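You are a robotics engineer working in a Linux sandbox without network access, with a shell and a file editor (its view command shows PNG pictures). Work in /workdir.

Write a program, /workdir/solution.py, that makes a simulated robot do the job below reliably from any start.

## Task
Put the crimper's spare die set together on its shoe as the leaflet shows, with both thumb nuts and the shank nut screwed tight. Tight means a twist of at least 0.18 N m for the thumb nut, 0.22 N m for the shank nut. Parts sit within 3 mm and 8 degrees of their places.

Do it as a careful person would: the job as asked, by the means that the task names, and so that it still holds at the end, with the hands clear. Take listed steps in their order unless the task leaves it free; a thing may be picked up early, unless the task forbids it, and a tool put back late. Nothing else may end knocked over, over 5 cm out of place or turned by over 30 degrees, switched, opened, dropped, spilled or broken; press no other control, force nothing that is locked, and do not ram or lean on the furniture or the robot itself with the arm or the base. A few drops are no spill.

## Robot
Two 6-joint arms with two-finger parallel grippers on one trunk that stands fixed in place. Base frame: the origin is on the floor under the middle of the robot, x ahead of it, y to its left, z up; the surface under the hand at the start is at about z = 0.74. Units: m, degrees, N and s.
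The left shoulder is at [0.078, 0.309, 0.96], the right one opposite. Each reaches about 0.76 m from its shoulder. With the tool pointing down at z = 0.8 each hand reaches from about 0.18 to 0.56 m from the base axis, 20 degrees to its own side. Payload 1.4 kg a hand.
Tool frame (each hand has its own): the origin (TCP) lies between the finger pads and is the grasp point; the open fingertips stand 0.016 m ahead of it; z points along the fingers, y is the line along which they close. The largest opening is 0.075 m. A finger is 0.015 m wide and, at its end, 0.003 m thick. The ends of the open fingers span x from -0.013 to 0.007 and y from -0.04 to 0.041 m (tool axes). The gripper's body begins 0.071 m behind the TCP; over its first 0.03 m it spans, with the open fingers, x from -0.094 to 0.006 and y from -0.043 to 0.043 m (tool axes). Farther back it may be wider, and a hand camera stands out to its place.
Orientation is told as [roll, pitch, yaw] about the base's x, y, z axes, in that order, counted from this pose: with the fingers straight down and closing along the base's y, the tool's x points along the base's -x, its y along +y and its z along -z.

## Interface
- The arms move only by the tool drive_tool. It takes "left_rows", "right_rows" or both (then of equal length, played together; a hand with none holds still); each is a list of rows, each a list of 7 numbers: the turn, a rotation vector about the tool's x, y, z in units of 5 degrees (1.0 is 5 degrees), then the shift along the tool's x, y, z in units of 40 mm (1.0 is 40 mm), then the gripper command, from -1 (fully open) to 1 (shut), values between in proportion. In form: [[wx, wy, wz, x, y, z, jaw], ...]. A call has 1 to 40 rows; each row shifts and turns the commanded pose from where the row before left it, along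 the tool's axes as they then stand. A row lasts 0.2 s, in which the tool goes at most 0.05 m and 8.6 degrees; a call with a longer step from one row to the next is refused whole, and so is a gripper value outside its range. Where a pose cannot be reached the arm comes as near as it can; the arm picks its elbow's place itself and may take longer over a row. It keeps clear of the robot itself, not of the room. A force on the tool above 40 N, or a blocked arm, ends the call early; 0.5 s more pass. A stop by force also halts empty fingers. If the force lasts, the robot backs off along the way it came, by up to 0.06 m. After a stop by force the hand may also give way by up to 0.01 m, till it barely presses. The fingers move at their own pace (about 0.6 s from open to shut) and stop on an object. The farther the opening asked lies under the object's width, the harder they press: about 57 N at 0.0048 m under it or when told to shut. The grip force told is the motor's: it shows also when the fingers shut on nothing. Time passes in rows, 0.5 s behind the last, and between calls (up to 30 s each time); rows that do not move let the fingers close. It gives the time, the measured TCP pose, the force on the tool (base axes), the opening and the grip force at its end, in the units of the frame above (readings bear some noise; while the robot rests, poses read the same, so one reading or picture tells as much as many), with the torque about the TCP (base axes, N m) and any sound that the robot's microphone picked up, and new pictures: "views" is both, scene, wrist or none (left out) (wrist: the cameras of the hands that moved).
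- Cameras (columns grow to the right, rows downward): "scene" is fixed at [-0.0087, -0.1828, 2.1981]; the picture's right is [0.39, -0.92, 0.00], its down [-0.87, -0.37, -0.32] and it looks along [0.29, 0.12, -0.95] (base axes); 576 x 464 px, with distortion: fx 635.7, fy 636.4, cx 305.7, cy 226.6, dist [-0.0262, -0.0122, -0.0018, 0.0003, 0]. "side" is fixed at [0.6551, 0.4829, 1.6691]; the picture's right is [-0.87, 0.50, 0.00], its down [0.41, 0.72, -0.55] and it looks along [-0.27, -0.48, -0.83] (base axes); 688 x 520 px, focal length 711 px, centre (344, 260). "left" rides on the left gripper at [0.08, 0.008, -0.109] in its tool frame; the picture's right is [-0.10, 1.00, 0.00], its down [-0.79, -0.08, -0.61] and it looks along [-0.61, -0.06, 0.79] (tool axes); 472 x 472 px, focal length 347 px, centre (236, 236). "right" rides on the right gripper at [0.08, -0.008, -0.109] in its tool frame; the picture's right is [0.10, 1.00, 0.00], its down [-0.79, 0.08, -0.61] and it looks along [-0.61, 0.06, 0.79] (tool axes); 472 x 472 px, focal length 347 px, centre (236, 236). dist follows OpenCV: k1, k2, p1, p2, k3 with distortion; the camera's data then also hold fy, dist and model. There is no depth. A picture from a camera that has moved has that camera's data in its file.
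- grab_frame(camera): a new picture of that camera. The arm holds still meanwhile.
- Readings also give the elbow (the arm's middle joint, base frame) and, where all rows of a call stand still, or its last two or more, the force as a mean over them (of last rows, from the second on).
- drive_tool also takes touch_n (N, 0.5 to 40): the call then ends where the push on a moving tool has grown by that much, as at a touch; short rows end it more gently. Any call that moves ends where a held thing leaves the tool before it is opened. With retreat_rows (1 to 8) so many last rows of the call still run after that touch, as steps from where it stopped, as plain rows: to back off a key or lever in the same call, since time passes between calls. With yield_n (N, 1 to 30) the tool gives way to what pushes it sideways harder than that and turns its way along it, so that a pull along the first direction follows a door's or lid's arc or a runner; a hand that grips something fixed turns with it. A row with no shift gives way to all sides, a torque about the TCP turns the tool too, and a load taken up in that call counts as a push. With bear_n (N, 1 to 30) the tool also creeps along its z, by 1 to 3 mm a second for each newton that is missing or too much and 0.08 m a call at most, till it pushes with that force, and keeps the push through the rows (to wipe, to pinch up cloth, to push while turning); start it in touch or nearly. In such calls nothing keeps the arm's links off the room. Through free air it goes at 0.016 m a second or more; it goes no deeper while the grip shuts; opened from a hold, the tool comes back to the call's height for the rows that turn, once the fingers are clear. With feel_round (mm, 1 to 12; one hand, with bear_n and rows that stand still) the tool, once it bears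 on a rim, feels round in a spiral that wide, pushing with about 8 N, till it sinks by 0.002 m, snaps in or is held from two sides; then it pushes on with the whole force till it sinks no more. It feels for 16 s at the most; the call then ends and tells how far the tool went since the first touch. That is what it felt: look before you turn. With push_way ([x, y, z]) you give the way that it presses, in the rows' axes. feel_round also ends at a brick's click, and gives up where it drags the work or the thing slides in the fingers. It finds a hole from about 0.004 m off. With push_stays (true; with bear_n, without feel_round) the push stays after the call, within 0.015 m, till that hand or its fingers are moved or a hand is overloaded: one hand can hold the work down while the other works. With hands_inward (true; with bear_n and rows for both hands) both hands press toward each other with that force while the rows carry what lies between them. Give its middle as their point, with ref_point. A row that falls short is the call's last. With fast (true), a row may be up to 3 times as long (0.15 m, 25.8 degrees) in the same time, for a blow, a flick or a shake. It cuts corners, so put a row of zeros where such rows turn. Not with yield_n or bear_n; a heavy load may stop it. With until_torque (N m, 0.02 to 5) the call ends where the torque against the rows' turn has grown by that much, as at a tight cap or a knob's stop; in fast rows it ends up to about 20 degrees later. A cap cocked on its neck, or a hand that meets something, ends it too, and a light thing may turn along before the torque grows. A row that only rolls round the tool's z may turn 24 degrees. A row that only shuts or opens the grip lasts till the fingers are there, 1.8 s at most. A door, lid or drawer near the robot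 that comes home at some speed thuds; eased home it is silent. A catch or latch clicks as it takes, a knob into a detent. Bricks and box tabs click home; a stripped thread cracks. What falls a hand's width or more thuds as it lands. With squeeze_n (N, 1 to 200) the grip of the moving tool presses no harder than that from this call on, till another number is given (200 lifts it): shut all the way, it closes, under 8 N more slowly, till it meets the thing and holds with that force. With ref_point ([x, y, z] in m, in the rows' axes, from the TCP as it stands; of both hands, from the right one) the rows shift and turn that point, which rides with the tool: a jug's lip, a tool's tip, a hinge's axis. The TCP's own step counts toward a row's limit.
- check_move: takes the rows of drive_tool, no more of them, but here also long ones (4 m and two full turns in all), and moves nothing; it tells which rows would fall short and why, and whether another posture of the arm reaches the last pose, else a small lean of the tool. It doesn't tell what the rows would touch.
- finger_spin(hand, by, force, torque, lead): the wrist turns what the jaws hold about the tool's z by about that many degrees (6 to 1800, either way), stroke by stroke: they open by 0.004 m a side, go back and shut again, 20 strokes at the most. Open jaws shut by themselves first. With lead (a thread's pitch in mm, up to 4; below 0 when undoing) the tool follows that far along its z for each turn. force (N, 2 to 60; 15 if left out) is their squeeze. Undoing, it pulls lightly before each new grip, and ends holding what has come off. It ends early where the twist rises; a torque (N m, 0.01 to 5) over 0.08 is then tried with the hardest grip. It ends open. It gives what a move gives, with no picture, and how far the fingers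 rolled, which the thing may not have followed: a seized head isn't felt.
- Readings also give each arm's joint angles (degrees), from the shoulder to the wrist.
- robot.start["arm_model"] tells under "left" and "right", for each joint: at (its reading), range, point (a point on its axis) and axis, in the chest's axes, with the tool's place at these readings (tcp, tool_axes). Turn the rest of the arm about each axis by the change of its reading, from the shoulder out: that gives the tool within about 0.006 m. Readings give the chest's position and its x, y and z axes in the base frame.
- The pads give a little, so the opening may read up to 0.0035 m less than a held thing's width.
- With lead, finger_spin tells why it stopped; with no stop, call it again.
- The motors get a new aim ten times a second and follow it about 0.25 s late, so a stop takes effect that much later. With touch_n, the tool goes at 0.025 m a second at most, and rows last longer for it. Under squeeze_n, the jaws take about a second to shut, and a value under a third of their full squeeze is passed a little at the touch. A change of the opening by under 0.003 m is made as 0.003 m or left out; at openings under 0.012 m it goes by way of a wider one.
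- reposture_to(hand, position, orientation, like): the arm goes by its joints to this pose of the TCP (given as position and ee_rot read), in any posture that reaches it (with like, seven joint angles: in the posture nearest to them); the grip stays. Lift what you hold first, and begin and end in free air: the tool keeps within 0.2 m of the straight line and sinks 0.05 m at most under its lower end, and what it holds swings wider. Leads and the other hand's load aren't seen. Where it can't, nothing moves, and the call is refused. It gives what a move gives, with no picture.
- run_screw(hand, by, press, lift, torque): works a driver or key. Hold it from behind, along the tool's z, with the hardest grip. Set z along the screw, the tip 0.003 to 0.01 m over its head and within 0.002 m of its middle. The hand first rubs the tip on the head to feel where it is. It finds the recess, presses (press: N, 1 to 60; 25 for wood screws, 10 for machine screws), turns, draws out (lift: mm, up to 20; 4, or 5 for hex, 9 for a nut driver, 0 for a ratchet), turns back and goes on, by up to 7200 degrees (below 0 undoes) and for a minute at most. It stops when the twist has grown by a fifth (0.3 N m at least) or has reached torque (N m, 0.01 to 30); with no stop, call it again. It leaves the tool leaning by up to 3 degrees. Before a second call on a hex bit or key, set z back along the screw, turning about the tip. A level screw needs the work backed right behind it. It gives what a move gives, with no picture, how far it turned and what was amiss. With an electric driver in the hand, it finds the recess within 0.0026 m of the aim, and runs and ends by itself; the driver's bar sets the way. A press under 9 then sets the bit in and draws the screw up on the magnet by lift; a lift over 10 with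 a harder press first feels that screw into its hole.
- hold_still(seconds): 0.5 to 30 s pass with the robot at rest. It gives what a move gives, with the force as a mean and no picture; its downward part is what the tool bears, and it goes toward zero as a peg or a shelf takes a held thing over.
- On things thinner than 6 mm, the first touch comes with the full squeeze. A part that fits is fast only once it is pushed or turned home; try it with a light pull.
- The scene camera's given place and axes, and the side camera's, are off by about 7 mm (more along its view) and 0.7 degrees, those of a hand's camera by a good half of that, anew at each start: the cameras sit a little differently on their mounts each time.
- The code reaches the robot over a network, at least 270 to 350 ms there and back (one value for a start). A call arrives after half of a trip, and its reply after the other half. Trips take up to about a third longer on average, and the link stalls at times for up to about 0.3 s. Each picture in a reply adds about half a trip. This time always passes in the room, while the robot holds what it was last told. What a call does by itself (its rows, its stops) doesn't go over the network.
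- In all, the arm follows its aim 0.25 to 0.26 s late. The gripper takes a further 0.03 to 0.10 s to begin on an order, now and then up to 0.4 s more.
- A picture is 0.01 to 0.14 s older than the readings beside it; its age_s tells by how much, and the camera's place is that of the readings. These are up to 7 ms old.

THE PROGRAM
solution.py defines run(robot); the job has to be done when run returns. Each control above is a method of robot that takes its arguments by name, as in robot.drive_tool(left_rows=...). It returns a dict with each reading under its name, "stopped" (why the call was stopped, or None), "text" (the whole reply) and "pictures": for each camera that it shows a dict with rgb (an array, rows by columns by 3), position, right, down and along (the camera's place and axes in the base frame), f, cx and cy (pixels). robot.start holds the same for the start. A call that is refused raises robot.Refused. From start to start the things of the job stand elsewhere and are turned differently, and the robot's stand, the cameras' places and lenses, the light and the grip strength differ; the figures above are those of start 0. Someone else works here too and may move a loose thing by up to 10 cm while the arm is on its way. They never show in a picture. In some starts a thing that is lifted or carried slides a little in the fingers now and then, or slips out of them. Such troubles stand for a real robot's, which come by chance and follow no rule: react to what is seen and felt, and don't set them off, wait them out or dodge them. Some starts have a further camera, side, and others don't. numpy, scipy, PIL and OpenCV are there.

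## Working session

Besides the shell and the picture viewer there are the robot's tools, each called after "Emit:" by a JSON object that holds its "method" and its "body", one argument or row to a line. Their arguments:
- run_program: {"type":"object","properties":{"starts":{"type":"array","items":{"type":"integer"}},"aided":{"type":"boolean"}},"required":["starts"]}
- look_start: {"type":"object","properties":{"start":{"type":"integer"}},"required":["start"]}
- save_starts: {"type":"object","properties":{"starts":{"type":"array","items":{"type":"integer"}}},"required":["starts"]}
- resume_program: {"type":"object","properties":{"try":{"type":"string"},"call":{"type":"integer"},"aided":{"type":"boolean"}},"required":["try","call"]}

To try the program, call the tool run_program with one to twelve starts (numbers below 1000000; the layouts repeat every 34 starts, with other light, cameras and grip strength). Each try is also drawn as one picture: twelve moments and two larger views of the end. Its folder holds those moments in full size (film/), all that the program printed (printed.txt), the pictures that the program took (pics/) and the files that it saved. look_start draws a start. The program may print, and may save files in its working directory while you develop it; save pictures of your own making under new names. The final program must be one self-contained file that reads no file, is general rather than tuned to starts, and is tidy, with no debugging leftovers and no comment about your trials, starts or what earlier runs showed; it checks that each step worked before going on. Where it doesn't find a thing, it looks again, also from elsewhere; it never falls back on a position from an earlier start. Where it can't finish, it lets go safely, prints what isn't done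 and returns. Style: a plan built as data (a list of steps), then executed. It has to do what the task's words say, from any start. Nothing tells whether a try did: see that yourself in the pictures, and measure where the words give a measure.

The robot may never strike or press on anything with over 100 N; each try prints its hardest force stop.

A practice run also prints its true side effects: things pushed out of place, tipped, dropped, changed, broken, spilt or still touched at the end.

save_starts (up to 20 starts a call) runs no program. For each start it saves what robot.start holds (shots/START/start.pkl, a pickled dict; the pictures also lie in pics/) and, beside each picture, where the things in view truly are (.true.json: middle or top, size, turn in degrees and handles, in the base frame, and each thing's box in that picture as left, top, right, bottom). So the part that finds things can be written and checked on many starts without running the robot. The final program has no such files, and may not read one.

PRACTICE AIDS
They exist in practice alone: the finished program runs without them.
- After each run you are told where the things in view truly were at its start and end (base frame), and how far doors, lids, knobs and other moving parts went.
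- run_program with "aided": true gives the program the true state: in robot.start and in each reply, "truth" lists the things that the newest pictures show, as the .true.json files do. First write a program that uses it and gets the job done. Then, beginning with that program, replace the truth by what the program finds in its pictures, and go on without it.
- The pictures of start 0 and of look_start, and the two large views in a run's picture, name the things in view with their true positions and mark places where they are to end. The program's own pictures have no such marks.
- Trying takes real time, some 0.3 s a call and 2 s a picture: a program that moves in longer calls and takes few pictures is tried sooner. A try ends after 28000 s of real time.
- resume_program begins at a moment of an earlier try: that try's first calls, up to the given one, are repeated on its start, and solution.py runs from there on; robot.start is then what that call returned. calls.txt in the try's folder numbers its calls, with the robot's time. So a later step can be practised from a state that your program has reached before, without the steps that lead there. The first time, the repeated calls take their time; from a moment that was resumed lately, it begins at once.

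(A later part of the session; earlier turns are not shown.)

```bash
cd /workdir && cat parts/10_geometry.py parts/20_shapes.py parts/25_kinds.py
```

```text
"""Put the crimper's die set together on its shoe.

The hand cameras measure every part by fitting its edges.  One Kalman filter holds those
measurements together with the errors of the arms' readings.  A planner picks hands and grips
(setting a part down in between where it has to be turned over or passed on), and each step of
PLAN is checked in a picture before the next begins.
"""
import heapq
import itertools
from dataclasses import dataclass, field
from functools import cached_property

import cv2
import numpy as np
from scipy.spatial import ConvexHull
from scipy.spatial.transform import Rotation

MM = 0.001
DEG = np.pi / 180
TABLE = 0.74
X, Y, Z = np.eye(3)


class Trouble(Exception):
    """Something did not go as meant; the step may be tried anew."""


class Lost(Trouble):
    """A part is nowhere to be seen, so it is of no use to try again."""


class Blocked(Trouble):
    """A part cannot be taken from where it lies."""


# ------------------------------------------------------------------ geometry

def rotation(vector):
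    return cv2.Rodrigues(np.asarray(vector, float))[0]


def pose(R=np.eye(3), p=(0, 0, 0)):
    T = np.eye(4)
    T[:3, :3], T[:3, 3] = R, p
    return T


def turned(axis, degrees):
    return pose(rotation(axis * degrees * DEG))


def shifted(x=0.0, y=0.0, z=0.0):
    return pose(p=(x, y, z))


def invert(T):
    return pose(T[:3, :3].T, -T[:3, :3].T @ T[:3, 3])


def apply(T, points):
    return points @ T[:3, :3].T + T[:3, 3]


def nudge(T, step):
    """T shifted by step[:3] and turned about its own origin by step[3:]."""
    return pose(rotation(step[3:]) @ T[:3, :3], T[:3, 3] + step[:3])


def gap(A, B):
    """The step that nudges B onto A."""
    return np.r_[A[:3, 3] - B[:3, 3], Rotation.from_matrix(A[:3, :3] @ B[:3, :3].T).as_rotvec()]


def skew(v):
    return np.array([[0, -v[2], v[1]], [v[2], 0, -v[0]], [-v[1], v[0], 0]])


def length(v):
    return float(np.linalg.norm(v))


def spread(mm, degrees):
    """Covariance of a pose from its standard deviations."""
    return np.diag(np.r_[np.broadcast_to(mm, 3) * MM, np.broadcast_to(degrees, 3) * DEG] ** 2)


def twice(R):
    """R acting on both halves of a step."""
    return np.kron(np.eye(2), R)


def recast(covariance, R=np.eye(3), lever=np.zeros(3)):
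    """The covariance of a pose in turned axes, and for an origin that lies further out by lever."""
    A = twice(R) @ np.block([[np.eye(3), -skew(lever)], [np.zeros((3, 3)), np.eye(3)]])
    return A @ covariance @ A.T


def raised(T, mm):
    return shifted(z=mm * MM) @ T


# ------------------------------------------------------------------ kinematics

FINGERS_DOWN = np.diag([-1.0, 1.0, -1.0])
ARM_BASE = {"left": np.array([0.06, 0.3, 0.96]), "right": np.array([0.06, -0.3, 0.96])}
SHOULDER, UPPER_ARM, FOREARM, WRIST_LINK, ELBOW_KINK = 0.02, 0.264, 0.25224, 0.074, 13.761 * DEG
WRIST_TO_TOOL = np.array([0.0442, 0.0, 0.1663])
JOINT_LOW = np.array([-100, -40, 15, -88, -88, -118]) * DEG
JOINT_HIGH = np.array([100, 118, 152, 88, 88, 118]) * DEG


def tool_axes(heading, tilt):
    """The tool facing along heading, with its fingers swung forward by tilt (degrees)."""
    return rotation(Z * heading * DEG) @ rotation(-Y * tilt * DEG) @ FINGERS_DOWN


def chain(side, q):
    """The tool's pose, and a point on and the direction of each joint's axis."""
    swing = rotation(Z * q[0])
    slopes = np.cumsum([q[1], q[2] - ELBOW_KINK, q[3] + ELBOW_KINK])
    links = np.c_[np.sin(slopes), np.zeros(3), np.cos(slopes)] * [[UPPER_ARM], [FOREARM], [WRIST_LINK]]
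    points = ARM_BASE[side] + np.cumsum([np.zeros(3), X * SHOULDER, *links, np.zeros(3)], axis=0) @ swing.T
    wrist = swing @ rotation(Y * (slopes[2] - np.pi))
    R = wrist @ rotation(X * q[4]) @ FINGERS_DOWN @ rotation(Z * q[5])
    axes = np.array([Z, swing[:, 1], swing[:, 1], swing[:, 1], wrist[:, 0], R[:, 2]])
    return pose(R, points[5] + R @ WRIST_TO_TOOL), points, axes


def forward(side, q):
    return chain(side, q)[0]


def inverse(side, T):
    """Joint angles that put the tool at T, or None if it is too far."""
    wrist = T[:3, 3] - T[:3, :3] @ WRIST_TO_TOOL - ARM_BASE[side]
    swing = np.arctan2(wrist[1], wrist[0])
    R = rotation(-Z * swing) @ T[:3, :3]
    lean = np.arcsin(np.clip(R[1, 2], -1, 1))
    slope = np.pi + np.arctan2(-R[0, 2], -R[2, 2])
    out = np.hypot(wrist[0], wrist[1]) - SHOULDER - WRIST_LINK * np.sin(slope)
    up = wrist[2] - WRIST_LINK * np.cos(slope)
    cosine = (out ** 2 + up ** 2 - UPPER_ARM ** 2 - FOREARM ** 2) / (2 * UPPER_ARM * FOREARM)
    if abs(cosine) > 1:
        return None
    bend = np.arccos(cosine)
    shoulder = np.arctan2(out, up) - np.arctan2(FOREARM * np.sin(bend), UPPER_ARM + FOREARM * cosine)
    elbow = bend + ELBOW_KINK
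    return np.array([swing, shoulder, elbow, slope - shoulder - elbow, lean, np.arctan2(R[1, 0], R[1, 1])])


# ------------------------------------------------------------------ shapes

class Solid:
    """A convex body."""

    def __init__(self, corners):
        self.corners = np.array(corners, float) * MM
        hull = ConvexHull(self.corners)
        self.planes, self.triangles = np.unique(hull.equations.round(7), axis=0), self.corners[hull.simplices]

    def skin(self, spacing):
        """Points all over the surface, about spacing mm apart."""
        points = []
        for triangle in self.triangles:
            steps = int(np.linalg.norm(triangle - np.roll(triangle, 1, axis=0), axis=1).max() / MM / spacing * 2) + 1
            shares = [(i, j, steps - i - j) for i in range(steps + 1) for j in range(steps + 1 - i)]
            points.append(np.array(shares) @ triangle / steps)
        points = np.vstack(points)
        return np.vstack([self.corners, points[np.unique(np.round(points / MM / spacing), axis=0, return_index=True)[1]]])

    def contains(self, points, depth=0.0):
        return (points @ self.planes[:, :3].T + self.planes[:, 3] < -depth).all(axis=1)

    def crossed(self, eye, points, grown):
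        """Which sight lines from eye to points pass through the body."""
        room = grown - self.planes[:, :3] @ eye - self.planes[:, 3]
        rate = (points - eye) @ self.planes[:, :3].T + 1e-12
        reach = room / rate
        enters = np.where(rate < 0, reach, 0).max(axis=1)
        leaves = np.where(rate > 0, reach, 1).min(axis=1)
        return enters < np.minimum(leaves, 1)


class Shape:
    """Edges to look for in pictures, and solids that hide things and are in the way.  Built in mm."""

    def __init__(self, spacing):
        self.spacing = spacing
        self.edges, self.flanks, self.solids = [], [], []
        self.samples = np.zeros((0, 10))

    def _edge(self, points, tangents, facing=0.0):
        """An edge that is sunk into the solid shows only from the side that its slope is facing."""
        number = np.full(len(points), len(self.edges))
        self.edges.append(points)
        self.samples = np.vstack([self.samples, np.c_[points * MM, tangents + 0 * points, number, facing + 0 * points]])
        return self

    def line(self, *corners, facing=0.0):
        for a, b in zip(np.array(corners[:-1], float), np.array(corners[1:], float)):
            count = max(2, round(length(b - a) / self.spacing))
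            self._edge(a + np.outer((np.arange(count) + 0.5) / count, b - a), (b - a) / length(b - a), facing)
        return self

    def loop(self, corners):
        return self.line(*corners, corners[0])

    def ring(self, radius, z, x=0, y=0, sunk=0):
        angles = np.linspace(0, 2 * np.pi, max(14, int(2 * np.pi * radius / min(self.spacing, 2))), endpoint=False)
        outward = np.c_[np.cos(angles), np.sin(angles), 0 * angles]
        return self._edge(radius * outward + (x, y, z - sunk), np.cross(Z, outward), sunk * Z - abs(sunk) * outward)

    def hole(self, radius, chamfer, z, x=0, y=0):
        """Both rims of a hole's mouth; the chamfer is negative in a face that looks down."""
        return self.ring(radius + abs(chamfer), z, x, y).ring(radius, z, x, y, chamfer)

    def solid(self, corners):
        self.solids.append(Solid(corners))
        return self

    def block(self, xs, ys, zs):
        return self.solid(list(itertools.product(xs, ys, zs)))

    def box(self, xs, ys, zs):
        corners = [(xs[0], ys[0]), (xs[1], ys[0]), (xs[1], ys[1]), (xs[0], ys[1])]
        for z in zs:
            self.loop([(x, y, z) for x, y in corners])
        for x, y in corners:
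            self.line((x, y, zs[0]), (x, y, zs[1]))
        return self.block(xs, ys, zs)

    def round_solid(self, profile, x=0, y=0):
        angles = np.linspace(0, 2 * np.pi, 24, endpoint=False)
        return self.solid([(x + radius * np.cos(a), y + radius * np.sin(a), z) for a in angles for radius, z in profile])

    def lathe(self, *profile, x=0, y=0):
        """A convex round body, from corners (radius, z) that go from its foot up."""
        for radius, z in profile:
            self.ring(radius, z, x, y)
        for (radius, low), (other, high) in zip(profile, profile[1:]):
            if radius == other:
                heights = np.arange(low + 0.5, high, min(self.spacing, 2))
                self.flanks.append((np.array([x, y]) * MM, radius * MM, heights * MM))
        return self.round_solid(profile, x, y)

    @cached_property
    def corners(self):
        return np.vstack([solid.corners for solid in self.solids])

    @cached_property
    def points(self):
        return self.skin(6)

    def skin(self, spacing):
        return np.vstack([solid.skin(spacing) for solid in self.solids])

    def contains(self, points, depth=0.0):
        return np.any([solid.contains(points, depth) for solid in self.solids], axis=0)

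    def hides(self, eye, points, grown):
        hidden = np.zeros(len(points), bool)
        for solid in self.solids:
            hidden |= solid.crossed(eye, points, grown)
        return hidden

    def outline(self, eye):
        """Rows of point, tangent and edge number, for the edges that show from eye."""
        rows = [self.samples]
        for centre, radius, heights in self.flanks:
            towards = eye[:2] - centre
            half = np.arccos(min(1.0, radius / length(towards)))
            for sign in (-1, 1):
                angle = np.arctan2(towards[1], towards[0]) + sign * half
                x, y = centre + radius * np.array([np.cos(angle), np.sin(angle)])
                rows.append([(x, y, z, 0, 0, 1, len(self.edges) + len(rows), 0, 0, 0) for z in heights])
        rows = np.vstack(rows)
        faced = ((eye - rows[:, :3]) * rows[:, 7:]).sum(axis=1) >= 0
        return rows[faced & ~self.hides(eye, rows[:, :3] + rows[:, 7:] * MM, -0.12 * MM)]


def shoe_shape():
    shape = Shape(3).box((-100, 100), (-46, 46), (0, SHOE_TOP)).hole(4.3, 1, SHOE_TOP, 0, PIN_LINE)
    corners = np.array([(-1, -1, 0), (1, -1, 0), (1, 1, 0), (-1, 1, 0), (-1, -1, 0)])
    shape.line(*(corners * (21.4, 19.4, 0) + (0, DIE_LINE, SHOE_TOP)))
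    for ends in np.stack([corners[:-1], corners[1:]], axis=1):
        shape.line(*(ends * (20.4, 18.4, 0) + (0, DIE_LINE, SHOE_TOP - 1)), facing=Z - ends.mean(axis=0))
    for sign in (-1, 1):
        shape.hole(8.15, 1, SHOE_TOP, sign * PILLAR_OFFSET, DIE_LINE)
        shape.lathe((3, SHOE_TOP), (3, STUD_TOP - 1), (2, STUD_TOP), x=sign * STUD_OFFSET, y=DIE_LINE)
        shape.block((sign * 100, sign * 122), (-11, 11), (0, 11))
    return shape


def block_shape():
    half = [(20, 0), (20, 5.6), (12, 5.6), (12, 23), (3.7, 23), (3.7, 18)]
    profile = half + [(-x, z) for x, z in half[::-1]]
    shape = Shape(1.8).block((-20, 20), (-18, 18), (0, 5.6)).block((-12, 12), (-18, 18), (0, 18))
    for sign in (-1, 1):
        shape.loop([(x, sign * 18, z) for x, z in profile]).block((sign * 3.7, sign * 12), (-18, 18), (0, 23))
    for x, z in profile:
        shape.line((x, -18, z), (x, 18, z))
    return shape


def plate_shape():
    shape = Shape(3).box((-96, 96), (-20, 20), (0, 12)).lathe((10.1, 12), (10.1, 20)).hole(5.3, 0.9, 20)
    return shape.hole(8.5, 0.5, 12, -PILLAR_OFFSET).hole(8.5, 0.5, 12, PILLAR_OFFSET)


def rest_shape():
    shape = Shape(3).box((-70, 70), (-12, 12), (0, 6))
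    return shape.box((-52, -36), (-28, 28), (0, 14)).box((36, 52), (-28, 28), (0, 14))


def leaflet_shape():
    face = [(-210, 0, 2), (210, 0, 2), (210, 148, 265), (-210, 148, 265)]
    return Shape(6).loop(face).solid(face + [(x, y, 0) for x in (-210, 210) for y in (0, 190)])


def fingers_shape(width):
    """The fingers in the tool's frame at this opening, as the hand's camera sees them."""
    shape = Shape(2.5).block((-20, 9), (-90, 90), (-100, -55))
    for sign in (-1, 1):
        face = width / MM / 2 + 0.7
        inner = [(x, sign * face, z) for x, z in ((-9.5, 12.3), (-16.8, 6), (-28.5, -12), (-41, -32))]
        outer = [(7, sign * (face + y), z) for y, z in ((1.8, 13.3), (5.8, -10), (14.3, -32))]
        root = [(7, sign * face, -58), (7, sign * (face + 32), -58), (-70, sign * face, -58)]
        shape.line(*inner).line((7, sign * face, 13.3), *outer)
        shape.solid(inner[:3] + outer[:2] + [(7, sign * face, 13.3), (7, sign * face, -12)])
        shape.solid(inner[2:] + outer[1:] + [(7, sign * face, -10)] + root)
    return shape


SHOE_TOP, STUD_TOP, DIE_LINE, PIN_LINE, STUD_OFFSET, PILLAR_OFFSET = 24, 43, 6, -31, 31, 76
SHAPES = {
    "shoe": shoe_shape(),
    "leaflet": leaflet_shape(),
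    "holder": Shape(4).box((-75, 75), (-65, 65), (0, 28)),
    "board": Shape(4).box((-105, 105), (-75, 75), (0, 8)),
    "rest": rest_shape(),
    "carton": Shape(5).box((-70, 70), (-50, 50), (0, 60)),
    "die block": block_shape(),
    "clamp": Shape(1.5).box((-18, 18), (-14, 14), (0, 10)).hole(3.3, 0.8, 10).hole(3.3, -0.8, 0),
    "thumb nut": Shape(1.5).lathe((7.5, 0), (7.5, 5)).lathe((11.8, 4.8), (12.5, 5.5), (12.5, 13.3), (11.8, 14))
                           .ring(3.3, 0).ring(3.3, 14),
    "stop pin": Shape(1).lathe((2.8, 0), (4, 1.2), (4, 13)).lathe((7, 13), (7, 26), (6.1, 27)),
    "pillar": Shape(2).lathe((6, 0), (8, 2.5), (8, 90.5), (6, 93)),
    "spring": Shape(1.5).lathe((12.8, 2), (12.8, 43)).ring(9, 2).ring(9, 43),
    "punch plate": plate_shape(),
    "punch": Shape(1.2).lathe((2.8, 0), (2.8, 10)).lathe((2.8, 10), (4.9, 14), (4.9, 37))
                       .lathe((8, 37), (8, 46.2), (7.2, 47)),
    "shank nut": Shape(1.5).lathe((15.8, 0), (17, 1.3), (17, 21), (15, 23)).lathe((7.9, 23), (7.9, 42), (7, 43))
                           .ring(12.8, 0),
}


# ------------------------------------------------------------------ kinds of things

@dataclass
class Pinch:
    """A place to take a part, in its frame (mm): the fingers meet at centre, along axis."""
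    centre: tuple
    axis: np.ndarray
    width: float
    depths: tuple = (8, 4)
    cost: float = 0.0
    round: bool = True


@dataclass(eq=False)
class Grip:
    """The tool's pose in a part's frame."""
    T: np.ndarray
    pinch: Pinch
    cost: float


@dataclass(eq=False)
class Kind:
    name: str
    shape: Shape
    colours: tuple
    pinches: tuple = ()
    round: bool = False
    reversible: bool = False
    shiny: bool = False
    weight: float = 0.0
    topples: tuple = ()

    @cached_property
    def middle(self):
        return (self.shape.corners.min(axis=0) + self.shape.corners.max(axis=0)) / 2

    @cached_property
    def radius(self):
        return np.linalg.norm(self.shape.corners - self.middle, axis=1).max()

    @cached_property
    def rests(self):
        """The poses in which the part lies on a level surface, its middle over the origin; upright first."""
        poses = []
        for axis, angle in ((Y, 0), *self.topples):
            T = turned(axis, angle) @ shifted(*-self.middle)
            poses.append(shifted(z=-apply(T, self.shape.corners)[:, 2].min()) @ T)
        return poses

    @cached_property
    def grips(self):
        grips = []
        for pinch, angle, aside in itertools.product(self.pinches, range(0, 360, 10), (0, 4)):
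            along = rotation(pinch.axis * angle * DEG) @ -Z
            R = np.c_[np.cross(pinch.axis, along), pinch.axis, along]
            for rank, depth in enumerate(pinch.depths):
                T = pose(R, (pinch.centre - R @ (aside, 0, FINGERTIP - depth)) * MM)
                hand = apply(T, hand_at((pinch.width + 1.5) * MM))
                if not self.shape.contains(hand).any():
                    grips.append(Grip(T, pinch, pinch.cost + 0.5 * rank + 0.08 * aside))
        return grips

    def equivalents(self, T):
        """The poses in which the part looks just as it does at T."""
        if not self.round:
            poses = [T, T @ turned(Z, 180)]
        elif abs(T[2, 2]) > 0.95:
            poses = [T @ turned(Z, angle) for angle in range(0, 360, 15)]
        else:
            level = np.arctan2(T[2, 1], T[2, 0]) / DEG
            poses = [T @ turned(Z, level), T @ turned(Z, level + 180)]
        over = shifted(*2 * self.middle) @ turned(Y, 180)
        return poses + [U @ over for U in poses if self.reversible]

    def miss(self, T, upright):
        """How far the part at T is from an upright pose: aside and above in mm, and turned in degrees."""
        step = min((gap(U, upright) for U in self.equivalents(T)), key=lambda step: length(step[3:]))
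        return length(step[:2]) / MM, step[2] / MM, length(step[3:5] if self.round else step[3:]) / DEG


SHOE = Kind("shoe", SHAPES["shoe"], ("grey",))
LEAFLET = Kind("leaflet", SHAPES["leaflet"], ("grey",))
HOLDER = Kind("holder", SHAPES["holder"], ("wood",))
BOARD = Kind("board", SHAPES["board"], ("wood",))
REST = Kind("rest", SHAPES["rest"], ("wood",))
CARTON = Kind("carton", SHAPES["carton"], ("wood", "yellow", "grey"))
BLOCK = Kind("die block", SHAPES["die block"], ("grey",),
             (Pinch((0, 0, 16), X, 24, (6, 3), 0, False), Pinch((0, 0, 12), Y, 36, (6, 3), 0.3, False)),
             shiny=True, weight=1.8, topples=((X, 90), (Y, 180), (Y, 114)))
CLAMP = Kind("clamp", SHAPES["clamp"], ("grey",),
             (Pinch((0, 0, 7), Y, 28, (3.5, 2), 0, False), Pinch((0, 0, 7), X, 36, (3.5, 2), 0, False)),
             reversible=True, weight=0.75, topples=((X, 90), (Y, 90)))
THUMB_NUT = Kind("thumb nut", SHAPES["thumb nut"], ("yellow", "wood", "grey"), (Pinch((0, 0, 10), Y, 24.6, (4, 2)),),
                 round=True, weight=0.4, topples=((Y, 180), (Y, 90)))
PIN = Kind("stop pin", SHAPES["stop pin"], ("red",), (Pinch((0, 0, 21), Y, 14, (5, 3)),),
           round=True, weight=0.1, topples=((Y, 90), (Y, 77), (Y, 180)))
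PILLAR = Kind("pillar", SHAPES["pillar"], ("grey", "wood"), (Pinch((0, 0, 78), Y, 16, (10, 4)),),
              round=True, reversible=True, shiny=True, weight=1.4, topples=((Y, 90),))
SPRING = Kind("spring", SHAPES["spring"], ("yellow",), (Pinch((0, 0, 33), Y, 26, (10, 6)),),
              round=True, reversible=True, weight=0.4, topples=((Y, 90),))
PLATE = Kind("punch plate", SHAPES["punch plate"], ("blue",),
             (Pinch((0, 0, 8), Y, 40, (4.5, 3), 0, False),
              *(Pinch((0, 0, 17), rotation(Z * angle * DEG) @ X, 20.4, (3,), 1.0) for angle in (-60, -30, 0, 30, 60))),
             weight=3.0)
PUNCH = Kind("punch", SHAPES["punch"], ("grey",), (Pinch((0, 0, 42), Y, 16, (4, 2)),),
             round=True, shiny=True, weight=0.3, topples=((Y, 82), (Y, 180)))
SHANK_NUT = Kind("shank nut", SHAPES["shank nut"], ("grey",),
                 (Pinch((0, 0, 14), Y, 34, (8, 4)), Pinch((0, 0, 36), Y, 15.8, (7, 4), 0.3)),
                 round=True, weight=0.9, topples=((Y, 91), (Y, 114), (Y, 180)))
FIXTURES = (SHOE, LEAFLET, HOLDER, BOARD, REST, CARTON)
PARTS = (PLATE, SPRING, SPRING, PILLAR, PILLAR, SHANK_NUT, BLOCK, CLAMP, CLAMP, THUMB_NUT, THUMB_NUT, PIN, PUNCH)
```

```bash
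cd /workdir && cat parts/30_pictures.py parts/40_estimate.py
```

```text
# ------------------------------------------------------------------ pictures

@dataclass
class Match:
    """A shape fitted to a picture: its pose before the camera and what the edges tell about it."""
    T: np.ndarray
    information: np.ndarray = field(default_factory=lambda: np.zeros((6, 6)))
    pull: np.ndarray = field(default_factory=lambda: np.zeros(6))
    support: float = 0.0
    count: int = 0


class Picture:
    """One picture.  All poses here are in its camera's frame."""

    EDGE_NOISE, EDGE_BIAS = 0.7, 0.3
    TINTS = (("mat", (-0.7, 0.05)), ("grey", (-0.05, 0.06)), ("blue", (-0.45, 0.55)), ("blue", (-0.9, 0.5)),
             ("red", (0.9, 0.0)), ("wood", (0.2, -0.26)), ("yellow", (0.1, -0.62)), ("yellow", (0.3, -1.2)))

    def __init__(self, shot):
        self.rgb = shot["rgb"]
        self.image = cv2.GaussianBlur(self.rgb.astype(np.float32), (0, 0), 0.6)
        self.focal = np.array([shot["f"], shot.get("fy", shot["f"])])
        self.centre = np.array([shot["cx"], shot["cy"]]) - 0.5
        self.distortion = np.array(shot.get("dist", np.zeros(5)), float)
        self.free = np.ones(self.rgb.shape[:2], bool)

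    @cached_property
    def tint(self):
        """How much redder and bluer than green each pixel is, whatever its brightness."""
        level = np.log(cv2.GaussianBlur(self.rgb.astype(np.float32), (0, 0), 0.8) + 6)
        return level[..., ::2] - level[..., 1:2]

    @cached_property
    def colours(self):
        """A mask for each colour."""
        nearest = np.linalg.norm(self.tint[:, :, None] - np.array([tint for _, tint in self.TINTS]), axis=3).argmin(axis=2)
        names = np.array([name for name, _ in self.TINTS])
        return {name: (names == name)[nearest] for name in set(names)}

    def _distorted(self, flat):
        k1, k2, p1, p2, k3 = self.distortion
        x, y = flat[..., 0], flat[..., 1]
        r = np.minimum(x * x + y * y, 1)
        gain = 1 + r * (k1 + r * (k2 + r * k3))
        return np.stack([x * gain + 2 * p1 * x * y + p2 * (r + 2 * x * x),
                         y * gain + 2 * p2 * x * y + p1 * (r + 2 * y * y)], axis=-1)

    def project(self, points):
        flat = points[..., :2] / np.maximum(points[..., 2:], 0.005)
        return (self._distorted(flat) if self.distortion.any() else flat) * self.focal + self.centre

    def ray(self, pixel):
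        flat = (np.asarray(pixel) - self.centre) / self.focal
        return np.r_[2 * flat - self._distorted(flat), 1]

    def shows(self, pixels, border=3):
        rows, columns = self.free.shape
        u, v = np.round(pixels).astype(int).T
        inside = (u >= border) & (u < columns - border) & (v >= border) & (v < rows - border)
        return inside & self.free[np.clip(v, 0, rows - 1), np.clip(u, 0, columns - 1)]

    def silhouette(self, shape, T, grown=0):
        mask = np.zeros(self.free.shape, np.uint8)
        for solid in shape.solids:
            corners = apply(T, solid.corners)
            if corners[:, 2].max() > 0.02:
                pixels = np.clip(self.project(corners), -4000, 4000)
                cv2.fillConvexPoly(mask, cv2.convexHull(np.round(pixels * 4).astype(np.int32)), 1, shift=2)
        if grown:
            disc = cv2.getStructuringElement(cv2.MORPH_ELLIPSE, (2 * abs(grown) + 1,) * 2)
            mask = cv2.dilate(mask, disc) if grown > 0 else cv2.erode(mask, disc)
        return mask > 0

    def _traced(self, outline, T):
        """Places, pixels and pixel normals of an outline's points, and which of them can be used."""
        points = apply(T, outline[:, :3])
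        pixels = self.project(points)
        along = self.project(points + outline[:, 3:6] @ T[:3, :3].T * 1e-4) - pixels
        size = np.linalg.norm(along, axis=1) + 1e-12
        usable = self.shows(pixels) & (points[:, 2] > 0.02) & (size * points[:, 2] > 0.25e-4 * self.focal[0])
        return points, pixels, np.c_[-along[:, 1], along[:, 0]] / size[:, None], usable

    def visible(self, shape, T, others=()):
        outline = shape.outline(invert(T)[:3, 3])
        outline = outline[self._traced(outline, T)[3]]
        for other, U in others:
            back = invert(U)
            outline = outline[~other.hides(back[:3, 3], apply(back @ T, outline[:, :3]), -0.3 * MM)]
        return outline

    def framed(self, shape, T):
        """The share of a shape's outline that is neither outside the picture nor behind the fingers."""
        points = apply(T, shape.outline(invert(T)[:3, 3])[:, :3])
        return np.mean(self.shows(self.project(points)) & (points[:, 2] > 0.02)) if len(points) else 0.0

    def _nearest_edges(self, pixels, normals, blur):
        """Distance along each normal to the likeliest edge, and how clear and how parallel that edge is."""
        offsets = np.arange(-int(2 * blur + 2), int(2 * blur + 2) + 0.1, 0.5)
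        lines = pixels[:, None] + offsets[:, None] * normals[:, None]
        along = 1.2 * np.c_[normals[:, 1], -normals[:, 0]][:, None]
        left, middle, right = (cv2.remap(self.image, (lines + k * along).astype(np.float32), None, cv2.INTER_CUBIC,
                                         borderMode=cv2.BORDER_REPLICATE) for k in (-1, 0, 1))
        profile = (left + middle + right) / 3
        slope = np.linalg.norm(profile[:, 2:] - profile[:, :-2], axis=2)
        before, here, after = slope[:, :-2], slope[:, 1:-1], slope[:, 2:]
        worth = ((here >= before) & (here > after)) * here / (here + 12) * np.exp(-0.5 * (offsets[2:-2] / blur) ** 2)
        best = np.arange(len(pixels)), worth.argmax(axis=1)
        a, b, c = before[best], here[best], after[best]
        fraction = np.clip(0.25 * (a - c) / np.minimum(a - 2 * b + c, -1e-6), -0.25, 0.25)
        grain = 6 + 0.15 * profile[:, 2:-2][best].mean(axis=1)
        askew = 0.5 * ((left - right)[:, 2:-2][best] ** 2).sum(axis=1)
        return offsets[2:-2][best[1]] + fraction, (worth[best] > 0) * b * b / (b * b + grain + askew)

    def fit(self, shape, expected, covariance, others=(), start=None, blurs=(3, 2, 2, 1.2, 1, 1)):
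        """Pull the shape onto the picture's edges, held back by what was expected."""
        T = expected if start is None else start
        stiffness = np.linalg.inv(covariance + spread(0.01, 0.01))
        for turn, blur in enumerate(blurs):
            if turn % 3 == 0:
                outline = self.visible(shape, T, others)
                if len(outline) < 10:
                    return Match(T)
                members = outline[:, 6, None] == np.unique(outline[:, 6])
            points, pixels, normals, usable = self._traced(outline, T)
            offsets, trust = self._nearest_edges(pixels, normals, blur)
            scaled = normals * self.focal
            push = np.c_[scaled, -(scaled * points[:, :2]).sum(axis=1) / points[:, 2]] / points[:, 2:]
            J = np.c_[push, np.cross(points - T[:3, 3], push), offsets]
            back, step = stiffness @ gap(expected, T), np.zeros(6)
            for _ in range(3):
                misses = offsets - J[:, :6] @ step
                weights = trust * usable / (1 + (misses / (0.6 * blur)) ** 2) ** 2 / self.EDGE_NOISE ** 2
                weighted = J * weights[:, None]
                shared = members.T @ weighted
                normal = J.T @ weighted - shared.T @ (shared / (weights @ members + self.EDGE_BIAS ** -2)[:, None])
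                step = np.linalg.solve(normal[:6, :6] + stiffness, normal[:6, 6] + back)
            T = nudge(T, step)
        support = np.mean(trust * np.exp(-0.5 * ((offsets - J[:, :6] @ step) / 0.7) ** 2))
        return Match(T, normal[:6, :6], normal[:6, 6] - normal[:6, :6] @ step, support, len(outline))

    @cached_property
    def edge_maps(self):
        """For eight directions, how clearly each pixel lies on an edge across that direction."""
        gx, gy = (cv2.Sobel(self.image, -1, *order) / 8 for order in ((1, 0), (0, 1)))
        xx, xy, yy = (gx * gx).sum(axis=2), (gx * gy).sum(axis=2), (gy * gy).sum(axis=2)
        power = xx + yy + 1e-6
        strength = np.sqrt(power) / (np.sqrt(power) + 6) * self.free
        maps = []
        for angle in np.arange(8) * np.pi / 8:
            c, s = np.cos(angle), np.sin(angle)
            share = (c * c * xx + 2 * c * s * xy + s * s * yy) / power
            maps.append(cv2.GaussianBlur((strength * (share ** 4 - 0.25)).astype(np.float32), (0, 0), 1.3))
        return maps

    def slide(self, shape, T, reach, others=()):
        """Slide the shape over the picture by up to reach pixels; gives the best agreement and its pose."""
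        outline = self.visible(shape, T, others)
        if len(outline) < 10:
            return 0.0, T
        points, pixels, normals, _ = self._traced(outline[::1 + len(outline) // 200], T)
        directions = np.round(np.arctan2(normals[:, 1], normals[:, 0]) * 8 / np.pi).astype(int) % 8
        size = 2 * reach + 1
        total = np.zeros((size, size), np.float32)
        for (u, v), direction in zip(np.round(pixels).astype(int) - reach, directions):
            patch = self.edge_maps[direction][max(v, 0):v + size, max(u, 0):u + size]
            total[max(-v, 0):, max(-u, 0):][:patch.shape[0], :patch.shape[1]] += patch
        moved = np.array(np.unravel_index(total.argmax(), total.shape))[::-1] - reach
        old = points.mean(axis=0)
        new = old + np.r_[moved / self.focal * old[2], 0]
        return total.max() / len(pixels) * len(outline) ** 0.5, pose(rotation(np.cross(old, new) / length(old) / length(new))) @ T

    def locate(self, shape, expected, covariance, others=()):
        """Fit the shape, trying it in many poses first where it is only roughly known."""
        distance = max(expected[2, 3], 0.08)
        reach = 3 * np.sqrt(np.linalg.eigvalsh(covariance[:2, :2])[-1]) * self.focal[0] / distance
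        size = np.abs(shape.samples[:, :3]).max() * self.focal[0] / distance
        warp = size * (np.sqrt(np.trace(covariance[3:, 3:])) + np.sqrt(covariance[2, 2]) / distance)
        starts = [expected]
        if reach > 4 or warp > 3:
            steps = np.random.default_rng(0).multivariate_normal(np.zeros(6), covariance, int(min(40, 2 * warp)))
            steps[:, :2] = steps[:, 2:3] * expected[:2, 3] / distance
            tried = [self.slide(shape, nudge(expected, step), int(min(reach + 2, 100)), others)
                     for step in [np.zeros(6), *steps]]
            starts += [T for _, T in sorted(tried, key=lambda entry: -entry[0])[:3]]
        matches = [self.fit(shape, expected, covariance, others, start) for start in starts]
        return max(matches, key=lambda match: match.support * match.count ** 0.5)


# ------------------------------------------------------------------ the filter

STATES = 180


class Frame:
    """A pose relative to a parent, whose error is six of the filter's states."""

    size = 6

    def __init__(self):
        self.parent, self.T, self.states = None, np.eye(4), None

    def placed(self):
        """The pose in the base frame, and the twist that each state gives it."""
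        above, J = self.parent.placed() if self.parent else (np.eye(4), np.zeros((6, STATES)))
        T, R = above @ self.T, above[:3, :3]
        J[:, self.states] = np.block([[R, skew(T[:3, 3]) @ R], [np.zeros((3, 3)), R]])
        return T, J

    @property
    def pose(self):
        return self.parent.pose @ self.T if self.parent else self.T

    def correct(self, step):
        self.T = nudge(self.T, step)


class Joints:
    """An arm's tool frame.  Each joint's reading is off by an offset, a slope, backlash and a drift."""

    size = 24
    MIDDLE = np.array([0, 30, 90, 50, 0, 0]) * DEG
    OFFSET = np.array([1.5, 1.8, 2.2, 2.8, 2.8, 2.8]) * DEG
    SLOPE = np.array([0.025, 0.02, 0.02, 0.025, 0.025, 0.006])
    BACKLASH = np.array([0.17, 0.02, 0.0, 0.02, 0.08, 0.1]) * DEG
    DRIFT = np.array([0.12, 0.18, 0.2, 0.3, 0.3, 0.3]) * DEG
    DRIFT_TRAVEL = 60 * DEG
    PRIOR = np.diag(np.r_[OFFSET, SLOPE, np.full(6, 0.08 * DEG), DRIFT] ** 2)

    def __init__(self, side, reading):
        self.side, self.reading, self.heading, self.states = side, reading, np.zeros(6), None
        self.terms = np.array([np.zeros(6), np.zeros(6), self.BACKLASH, np.zeros(6)])

    def _weights(self, q, heading):
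        drift = np.exp(-length(q - self.reading) / self.DRIFT_TRAVEL)
        return np.array([np.ones(6), q - self.MIDDLE, -heading, np.full(6, drift)])

    def true(self, reading, heading):
        """The true angles at this reading, with the joints last moved the ways of heading."""
        return reading + (self._weights(reading, heading) * self.terms).sum(axis=0)

    def reading_for(self, q, heading=np.zeros(6)):
        rough = q - self.terms[0] - self.terms[1] * (q - self.MIDDLE)
        return rough + q - self.true(rough, heading)

    @property
    def q(self):
        return self.true(self.reading, self.heading)

    @property
    def pose(self):
        return forward(self.side, self.q)

    def placed(self):
        T, points, axes = chain(self.side, self.q)
        J = np.zeros((6, STATES))
        J[:, self.states] = (np.tile(np.c_[np.cross(points, axes), axes].T, 4)
                             * self._weights(self.reading, self.heading).ravel())
        return T, J

    def correct(self, step):
        self.terms += step.reshape(4, 6)


class Filter:
    """A Kalman filter over the errors of all frames."""

    def __init__(self):
        self.frames, self.P = [], np.zeros((STATES, STATES))

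    def add(self, frame, covariance=0.0):
        first = sum(other.size for other in self.frames)
        frame.states = slice(first, first + frame.size)
        self.P[frame.states, frame.states] = covariance
        self.frames.append(frame)
        return frame

    def attach(self, frame, parent, T, covariance):
        """Start afresh on a frame, at T in its parent's frame."""
        frame.parent, frame.T = parent, T
        self.P[frame.states] = self.P[:, frame.states] = 0
        self.P[frame.states, frame.states] = covariance

    def loosen(self, frame, covariance):
        self.P[frame.states, frame.states] += covariance

    def moved(self, joints, reading):
        """Take a new reading of an arm; the farther it went, the less is known of its drift."""
        kept = np.exp(-length(reading - joints.reading) / joints.DRIFT_TRAVEL)
        drift = slice(joints.states.stop - 6, joints.states.stop)
        joints.reading = reading
        joints.terms[3] *= kept
        self.P[drift] *= kept
        self.P[:, drift] *= kept
        self.P[drift, drift] += np.diag((1 - kept ** 2) * joints.DRIFT ** 2 + (0.04 * DEG) ** 2)

    @staticmethod
    def _relative(frame, viewer):
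        (T, J), (V, K) = frame.placed(), viewer.placed()
        H = J - K
        H[:3] -= skew(T[:3, 3]) @ H[3:]
        return invert(V) @ T, twice(V[:3, :3].T) @ H

    def expect(self, frame, viewer):
        """Where frame should be as seen from viewer, and the covariance of that."""
        T, H = self._relative(frame, viewer)
        return T, H @ self.P @ H.T

    def update(self, frame, camera, match):
        total = np.zeros(STATES)
        for _ in range(3):
            T, H = self._relative(frame, camera)
            gain = self.P @ H.T @ np.linalg.inv(np.eye(6) + match.information @ H @ self.P @ H.T)
            step = gain @ (match.pull + match.information @ (gap(match.T, T) + H @ total)) - total
            total += step
            for each in self.frames:
                each.correct(step[each.states])
        self.P -= gain @ match.information @ H @ self.P
        self.P = (self.P + self.P.T) / 2
```

```bash
cd /workdir && cat parts/50_arm.py parts/55_terrain.py parts/60_world.py
```

```text
# ------------------------------------------------------------------ arms

def axes_pose(shot):
    u, _, vt = np.linalg.svd(np.c_[shot["right"], shot["down"], shot["along"]])
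    return pose(u @ vt, shot["position"])


def read_pose(reply, side):
    R = Rotation.from_euler("xyz", reply[side + "_ee_rot"], degrees=True).as_matrix() @ FINGERS_DOWN
    return pose(R, reply[side + "_position"])


class Arm:
    """Drives one arm along paths of true joint angles.

    Its joints are springs with friction, so the commanded pose leads the wanted one by what friction,
    the load and any push take up, and by a trim for what the arm was last found to be off.
    """

    OPEN = 0.075
    FRICTION = np.array([0.23, 0.7, 0.42, 0.35, 0.36, 0.36]) * DEG
    STIFFNESS = np.array([80, 80, 80, 10, 10, 10.0])
    NIMBLE = np.array([0, 0, 0, 1, 1, 0])

    def __init__(self, robot, side, filter):
        self.robot, self.side, self.filter = robot, side, filter
        self.reply, self.held, self.pinch, self.calibrated = robot.start, None, None, False
        self.opening, self.width = self.OPEN, robot.start[side + "_width"]
        self.joints = filter.add(Joints(side, inverse(side, read_pose(self.reply, side))), Joints.PRIOR)
        self.camera = filter.add(Frame())
        mount = invert(read_pose(self.reply, side)) @ axes_pose(robot.start["pictures"][side])
        filter.attach(self.camera, self.joints, mount, spread(3, 0.3))
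        self._start_afresh()

    def _start_afresh(self):
        self.command, self.sure = read_pose(self.reply, self.side), False
        self.goal, self.lead, self.trim = self.joints.reading, np.zeros(6), np.zeros(6)

    def make_sure(self):
        """Set the commanded pose outright, so that it is known again."""
        if not self.sure:
            angles = Rotation.from_matrix(self.command[:3, :3] @ FINGERS_DOWN).as_euler("xyz", degrees=True)
            self.note(self.robot.reposture_to(hand=self.side, position=self.command[:3, 3].tolist(),
                                              orientation=angles.tolist()))
            self.sure = True

    @property
    def pose(self):
        return self.joints.pose

    @property
    def wanted(self):
        return self.joints.true(self.goal, self.joints.heading)

    @property
    def gripping(self):
        return self.width / MM > self.pinch.width - 4.5

    def solve(self, T, margin=1.0):
        """True joint angles for the tool at T, or None if that is not within reach by margin degrees."""
        q = inverse(self.side, T)
        if q is not None:
            reading = self.joints.reading_for(q)
            if (np.minimum(reading - JOINT_LOW, JOINT_HIGH - reading) > margin * DEG).all():
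                return q
        return None

    def reach(self, T):
        q = self.solve(T)
        if q is None:
            raise Trouble(f"the {self.side} arm does not reach")
        return q

    def _rows_to(self, reading, push, twist):
        """Rows that hold the arm at reading, pressing down by push (N) and turning left by twist (N m)."""
        T, points, axes = chain(self.side, reading)
        weight = self.held.kind.weight if self.held else 0.0
        torques = np.cross(axes, T[:3, 3] - points)[:, 2] * (weight - push) + axes[:, 2] * twist
        q = reading + self.FRICTION * self.lead + self.trim + torques / self.STIFFNESS
        step = gap(forward(self.side, np.clip(q, JOINT_LOW, JOINT_HIGH)), self.command)
        count = int(max(length(step[:3]) / 0.048, length(step[3:]) / (8.3 * DEG))) + 1
        rows = []
        for _ in range(count):
            back = self.command[:3, :3].T
            rows.append([*(back @ step[3:] / count / (5 * DEG)), *(back @ step[:3] / count / 0.04),
                         1 - 2 * self.opening / self.OPEN])
            self.command = nudge(self.command, step / count)
        self.goal = reading
        return [[float(value) for value in row] for row in rows]

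    def rows(self, path, pace=1.0, push=0.0, twist=0.0):
        """Rows through the joint angles of path; at pace 1 the tool goes about 0.2 m a second."""
        rows = []
        for end in path:
            start = self.wanted
            step = gap(forward(self.side, end), forward(self.side, start))
            size = max(length(step[:3]) / 0.04, length(step[3:]) / (7 * DEG), max(abs(end - start)) / (8 * DEG))
            moving = abs(end - start) > 0.06 * DEG
            self.lead[moving] = self.joints.heading[moving] = np.sign(end - start)[moving]
            for q in np.linspace(start, end, int(size / pace) + 2)[1:]:
                rows += self._rows_to(self.joints.reading_for(q, self.joints.heading), push, twist)
        return rows

    def pause(self, count=1):
        return [[0.0] * 6 + [float(1 - 2 * self.opening / self.OPEN)]] * count

    def fingers(self, opening):
        self.opening = min(opening, self.OPEN)
        return self.pause()

    def relax(self):
        """Rows that stop any push and leave the arm where it is."""
        self.lead, self.trim = np.zeros(6), np.zeros(6)
        return self._rows_to(self.joints.reading, self.held.kind.weight if self.held else 0.0, 0.0)

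    def attempt(self, rows, **options):
        """Play rows; gives the reason if they were cut short."""
        for first in range(0, len(rows), 40):
            self.note(self.robot.drive_tool(**{self.side + "_rows": rows[first:first + 40]}, views="none", **options))
            if self.reply["stopped"] or any("out of reach" in key for key in self.reply):
                self._start_afresh()
                return self.reply["stopped"] or "out of reach"
        return None

    def drive(self, rows, **options):
        reason = self.attempt(rows, **options)
        if reason:
            raise Trouble(f"the {self.side} arm stopped: {reason}")

    def note(self, reply):
        self.reply, self.width = reply, reply[self.side + "_width"]
        reading = inverse(self.side, read_pose(reply, self.side))
        self.filter.moved(self.joints, self.joints.reading if reading is None else reading)

    def move(self, path, pace=1.0, learn=0.0):
        """Go through free air, and add the share learn of what the arm is then off to the trim."""
        self.drive(self.rows(path, pace) + self.pause())
        self.trim = np.clip(self.trim + learn * (self.goal - self.joints.reading), -2.5 * DEG, 2.5 * DEG)

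    @property
    def tip(self):
        """The point that is steered, in the tool's frame: the foot of what is held, or else the TCP."""
        return self.held.T[:3, 3] if self.held else np.zeros(3)

    def inch(self, shift):
        """Shift the tip a little on the level, by the joints that stick least."""
        T, points, axes = chain(self.side, self.joints.q)
        levers = np.cross(axes, apply(T, self.tip) - points)[:, :2].T
        step = self.NIMBLE * (np.linalg.pinv(levers * self.NIMBLE) @ shift)
        turning = (step * self.lead <= 0) & (abs(step) > 0.05 * DEG)
        self.trim = np.where(turning, self.joints.reading + step - self.goal, self.trim + 0.8 * step)
        self.lead[turning] = self.joints.heading[turning] = np.sign(step)[turning]
        self.drive(self._rows_to(self.goal, 0.0, 0.0) + self.pause())

    def picture(self):
        """A picture with the fingers masked; the first ones tell how the camera sits on the hand."""
        picture = Picture(self.robot.grab_frame(camera=self.side)["pictures"][self.side])
        if not self.calibrated:
            match = picture.locate(fingers_shape(self.width), *self.filter.expect(self.joints, self.camera))
            self.calibrated = match.support > 0.6
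            if self.calibrated:
                self.filter.update(self.joints, self.camera, match)
        picture.free = ~picture.silhouette(fingers_shape(self.width), invert(self.camera.T), 2)
        return picture


# ------------------------------------------------------------------ obstacles

def hand_points():
    """Points on the hand, as three sets: one finger at no opening, the rest of the hand, and a unit ball."""
    tip = [(x, y, z) for xs, ys, z in (((-7, 7), (0, 3), 16), ((-14, 7), (0, 4), 8), ((-29, 7), (0, 7), -10))
           for x in xs for y in ys]
    root = [(x, y, z) for xs, ys, z in (((-29, 7), (0, 7), -10), ((-50, 8), (0, 16), -32), ((-94, 9), (0, 42), -55))
            for x in xs for y in ys]
    body = (Shape(1).block((-98, 12), (-62, 62), (-100, -55)).round_solid(((36, -200), (36, -100)), -44)
            .block((62, 99), (-26, 26), (-132, -92)).block((-20, 70), (-12, 12), (-135, -113)))
    ball = np.array([p for p in itertools.product((-1, 0, 1), repeat=3) if any(p)], float)
    return (np.vstack([Solid(tip).skin(4), Solid(root).skin(9)]), body.skin(16),
            ball / np.linalg.norm(ball, axis=1, keepdims=True))


FINGERTIP = 16
FINGER, HAND_BODY, BALL = hand_points()


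def hand_at(opening):
    finger = FINGER + Y * opening / 2
    return np.vstack([finger, finger * (1, -1, 1), HAND_BODY])


class Terrain:
    """The height of everything on the table, mapped again with each of several margins around it."""

    CORNER, CELLS = np.array([0.0, -0.85]), (1050, 1700)
    MARGINS = (2, 3, 5, 8, 12, 20, 32)
    DECK_EDGE, DECK_TOP = 0.15, 0.9

    def __init__(self, things):
        heights = np.full(self.CELLS, TABLE, np.float32)
        heights[:int(self.DECK_EDGE / MM)] = self.DECK_TOP
        for thing in things:
            for solid in thing.shape.solids:
                self._draw(heights, solid, thing.pose)
        self.maps = []
        for grown in range(1, self.MARGINS[-1] + 1):
            brush = cv2.getStructuringElement(cv2.MORPH_CROSS if grown % 2 else cv2.MORPH_RECT, (3, 3))
            heights = cv2.dilate(heights, brush)
            if grown in self.MARGINS:
                self.maps.append(heights)

    def _draw(self, heights, solid, T):
        cells = np.round((apply(T, solid.corners)[:, :2] - self.CORNER) / MM).astype(np.int32)
        low, high = np.maximum(cells.min(axis=0), 0), np.minimum(cells.max(axis=0) + 1, self.CELLS)
        if (high <= low).any():
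            return
        mask = np.zeros(high - low, np.uint8)
        cv2.fillConvexPoly(mask, cv2.convexHull(np.ascontiguousarray((cells - low)[:, ::-1], np.int32)), 1)
        x, y = (np.mgrid[low[0]:high[0], low[1]:high[1]].T * MM + self.CORNER).T
        top = np.full(x.shape, apply(T, solid.corners)[:, 2].max())
        for a, b, c, d in solid.planes @ invert(T):
            if c > 0.3:
                top = np.minimum(top, -(a * x + b * y + d) / c)
        window = heights[low[0]:high[0], low[1]:high[1]]
        window[:] = np.maximum(window, top * mask)

    def _cells(self, points):
        return tuple(np.clip(np.round((points[:, :2] - self.CORNER) / MM), 0, np.array(self.CELLS) - 1).astype(int).T)

    def height(self, points, margin):
        """The highest ground within margin mm of each point."""
        return self.maps[self.MARGINS.index(margin)][self._cells(points)]

    def clearance(self, points):
        """The widest margin (mm) that all these points keep."""
        rows, columns = self._cells(points)
        z = points[:, 2]
        for margin, heights in zip(self.MARGINS[::-1], self.maps[::-1]):
            near = z < heights[rows, columns] + margin * MM
            if not near.any():
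                return margin
            rows, columns, z = rows[near], columns[near], z[near]
        return 0

    def room(self, side, q, points, floor=0.0):
        """The clearance of an arm at q whose hand, with its load, is made of points and is to stay above floor."""
        T, joints, _ = chain(side, q)
        if (points @ T[2, :3]).min() + T[2, 3] < floor:
            return 0
        centres = [joints[4], joints[3], 0.7 * joints[3] + 0.3 * joints[2], 0.4 * joints[3] + 0.6 * joints[2]]
        return self.clearance(np.vstack([apply(T, points)] + [centre + 0.045 * BALL for centre in centres]))


# ------------------------------------------------------------------ the world

class Thing(Frame):
    """A thing that was seen keeps its last pose when it is no longer known to be there."""

    def __init__(self, kind):
        super().__init__()
        self.kind, self.shape, self.match = kind, kind.shape, None
        self.seen = self.known = self.seated = False

    @property
    def middle(self):
        return apply(self.pose, self.kind.middle)


class World:
    """The things on the table, all placed in the shoe's frame, and the cameras that look at them."""

    SHIFTS = (spread((0.08, 0.08, 0.05), 0.08), spread((3, 3, 1.5), (3, 3, 8)))
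    SLIDES = (spread((0.3, 0.05, 0.3), (0.2, 0.7, 0.2)), spread((3, 0.1, 3), (1.5, 6, 1.5)), spread((7, 0.5, 7), (5, 20, 5)))

    def __init__(self, robot):
        self.robot, self.filter = robot, Filter()
        self.arms = [Arm(robot, side, self.filter) for side in ARM_BASE]
        self.things = [self.filter.add(Thing(kind)) for kind in FIXTURES + PARTS]
        self.shoe = self.things[0]
        self.scene = self.filter.add(Frame())
        self.filter.attach(self.scene, None, axes_pose(robot.start["pictures"]["scene"]), spread(9, 0.7))

    def all(self, kind):
        return [thing for thing in self.things if thing.kind is kind]

    def missing(self, kinds):
        return [thing for thing in self.things if thing.kind in kinds and not thing.known]

    def terrain(self, without=None, known_only=False):
        left_out = [without] + [arm.held for arm in self.arms]
        return Terrain([thing for thing in self.things
                        if (thing.known if known_only else thing.seen) and thing not in left_out])

    def put(self, thing, T, covariance):
        """Note that thing lies at T in the base frame."""
        parent = None if thing is self.shoe else self.shoe
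        back = invert(parent.pose) if parent else np.eye(4)
        if thing.kind.round:
            spinless = np.eye(6) - np.outer(np.r_[0, 0, 0, T[:3, 2]], np.r_[0, 0, 0, T[:3, 2]])
            covariance = spinless @ covariance @ spinless
        self.filter.attach(thing, parent, back @ T, recast(covariance, back[:3, :3]))
        thing.seen = thing.known = True

    def in_front_of(self, shape, T, camera, besides=None):
        """The known things that may hide a shape at T from the camera, with their poses before it."""
        def cone(shape, T):
            corners = apply(T, shape.corners)
            middle = corners.mean(axis=0)
            radius = np.linalg.norm(corners - middle, axis=1).max()
            return middle / length(middle), np.arcsin(min(1.0, radius / length(middle)))

        back, (way, angle), others = invert(camera.pose), cone(shape, T), []
        for thing in self.things:
            if thing.known and thing is not besides:
                other_way, other_angle = cone(thing.shape, back @ thing.pose)
                if np.arccos(np.clip(way @ other_way, -1, 1)) < angle + other_angle:
                    others.append((thing.shape, back @ thing.pose))
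        return others

    def _slacks(self, thing):
        """How far a thing may have moved in its parent's frame since it was last seen, the likeliest first."""
        if thing is self.shoe:
            return [np.zeros((6, 6))]
        if thing.parent is self.shoe:
            shifts = self.SHIFTS[:1] if thing.seated else self.SHIFTS
            return [recast(shift, lever=-thing.T[:3, :3] @ thing.kind.middle) for shift in shifts]
        return [recast(slide, lever=thing.T[:3, 3] - Z * 0.01) for slide in self.SLIDES]

    def measure(self, thing, picture, camera):
        """Fit a known thing in a picture and learn from that; one that plainly is not there is no longer known."""
        T, covariance = self.filter.expect(thing, camera)
        others = self.in_front_of(thing.shape, T, camera, thing)
        shown, best = len(picture.visible(thing.shape, T, others)), None
        if shown < 20:
            return
        for slack in self._slacks(thing):
            doubt = covariance + recast(slack, T[:3, :3] @ thing.T[:3, :3].T)
            match = picture.locate(thing.shape, T, doubt, others)
            miss = gap(match.T, T)
            if (match.count >= 15 and match.support > (thing.match.support + 0.1 if thing.match else 0.5)
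                    and miss @ np.linalg.solve(doubt + spread(0.3, 0.3), miss) < 30):
                thing.match, best = match, slack
                if match.support > 0.72:
                    break
        if thing.match:
            self.filter.loosen(thing, best)
            self.filter.update(thing, camera, thing.match)
        elif thing.parent is self.shoe and not thing.seated and T[2, 3] < 0.35:
            thing.known = shown < 0.6 * len(thing.shape.outline(invert(T)[:3, 3]))

    def look(self, arm):
        """Take a picture and measure everything known that it shows, the largest things first."""
        picture, back = arm.picture(), invert(arm.camera.pose)
        shown = {}
        for thing in self.things:
            thing.match = None
            if thing.known and thing.kind is not LEAFLET and length(apply(back, thing.middle)) < 0.5:
                shown[thing] = len(picture.visible(thing.shape, back @ thing.pose)) * thing.shape.spacing
        for thing in sorted(shown, key=lambda thing: -shown[thing] * (3 if thing is self.shoe else 1)):
            if shown[thing]:
                self.measure(thing, picture, arm.camera)
        return picture

    def overview(self):
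        return Picture(self.robot.grab_frame(camera="scene")["pictures"]["scene"])
```

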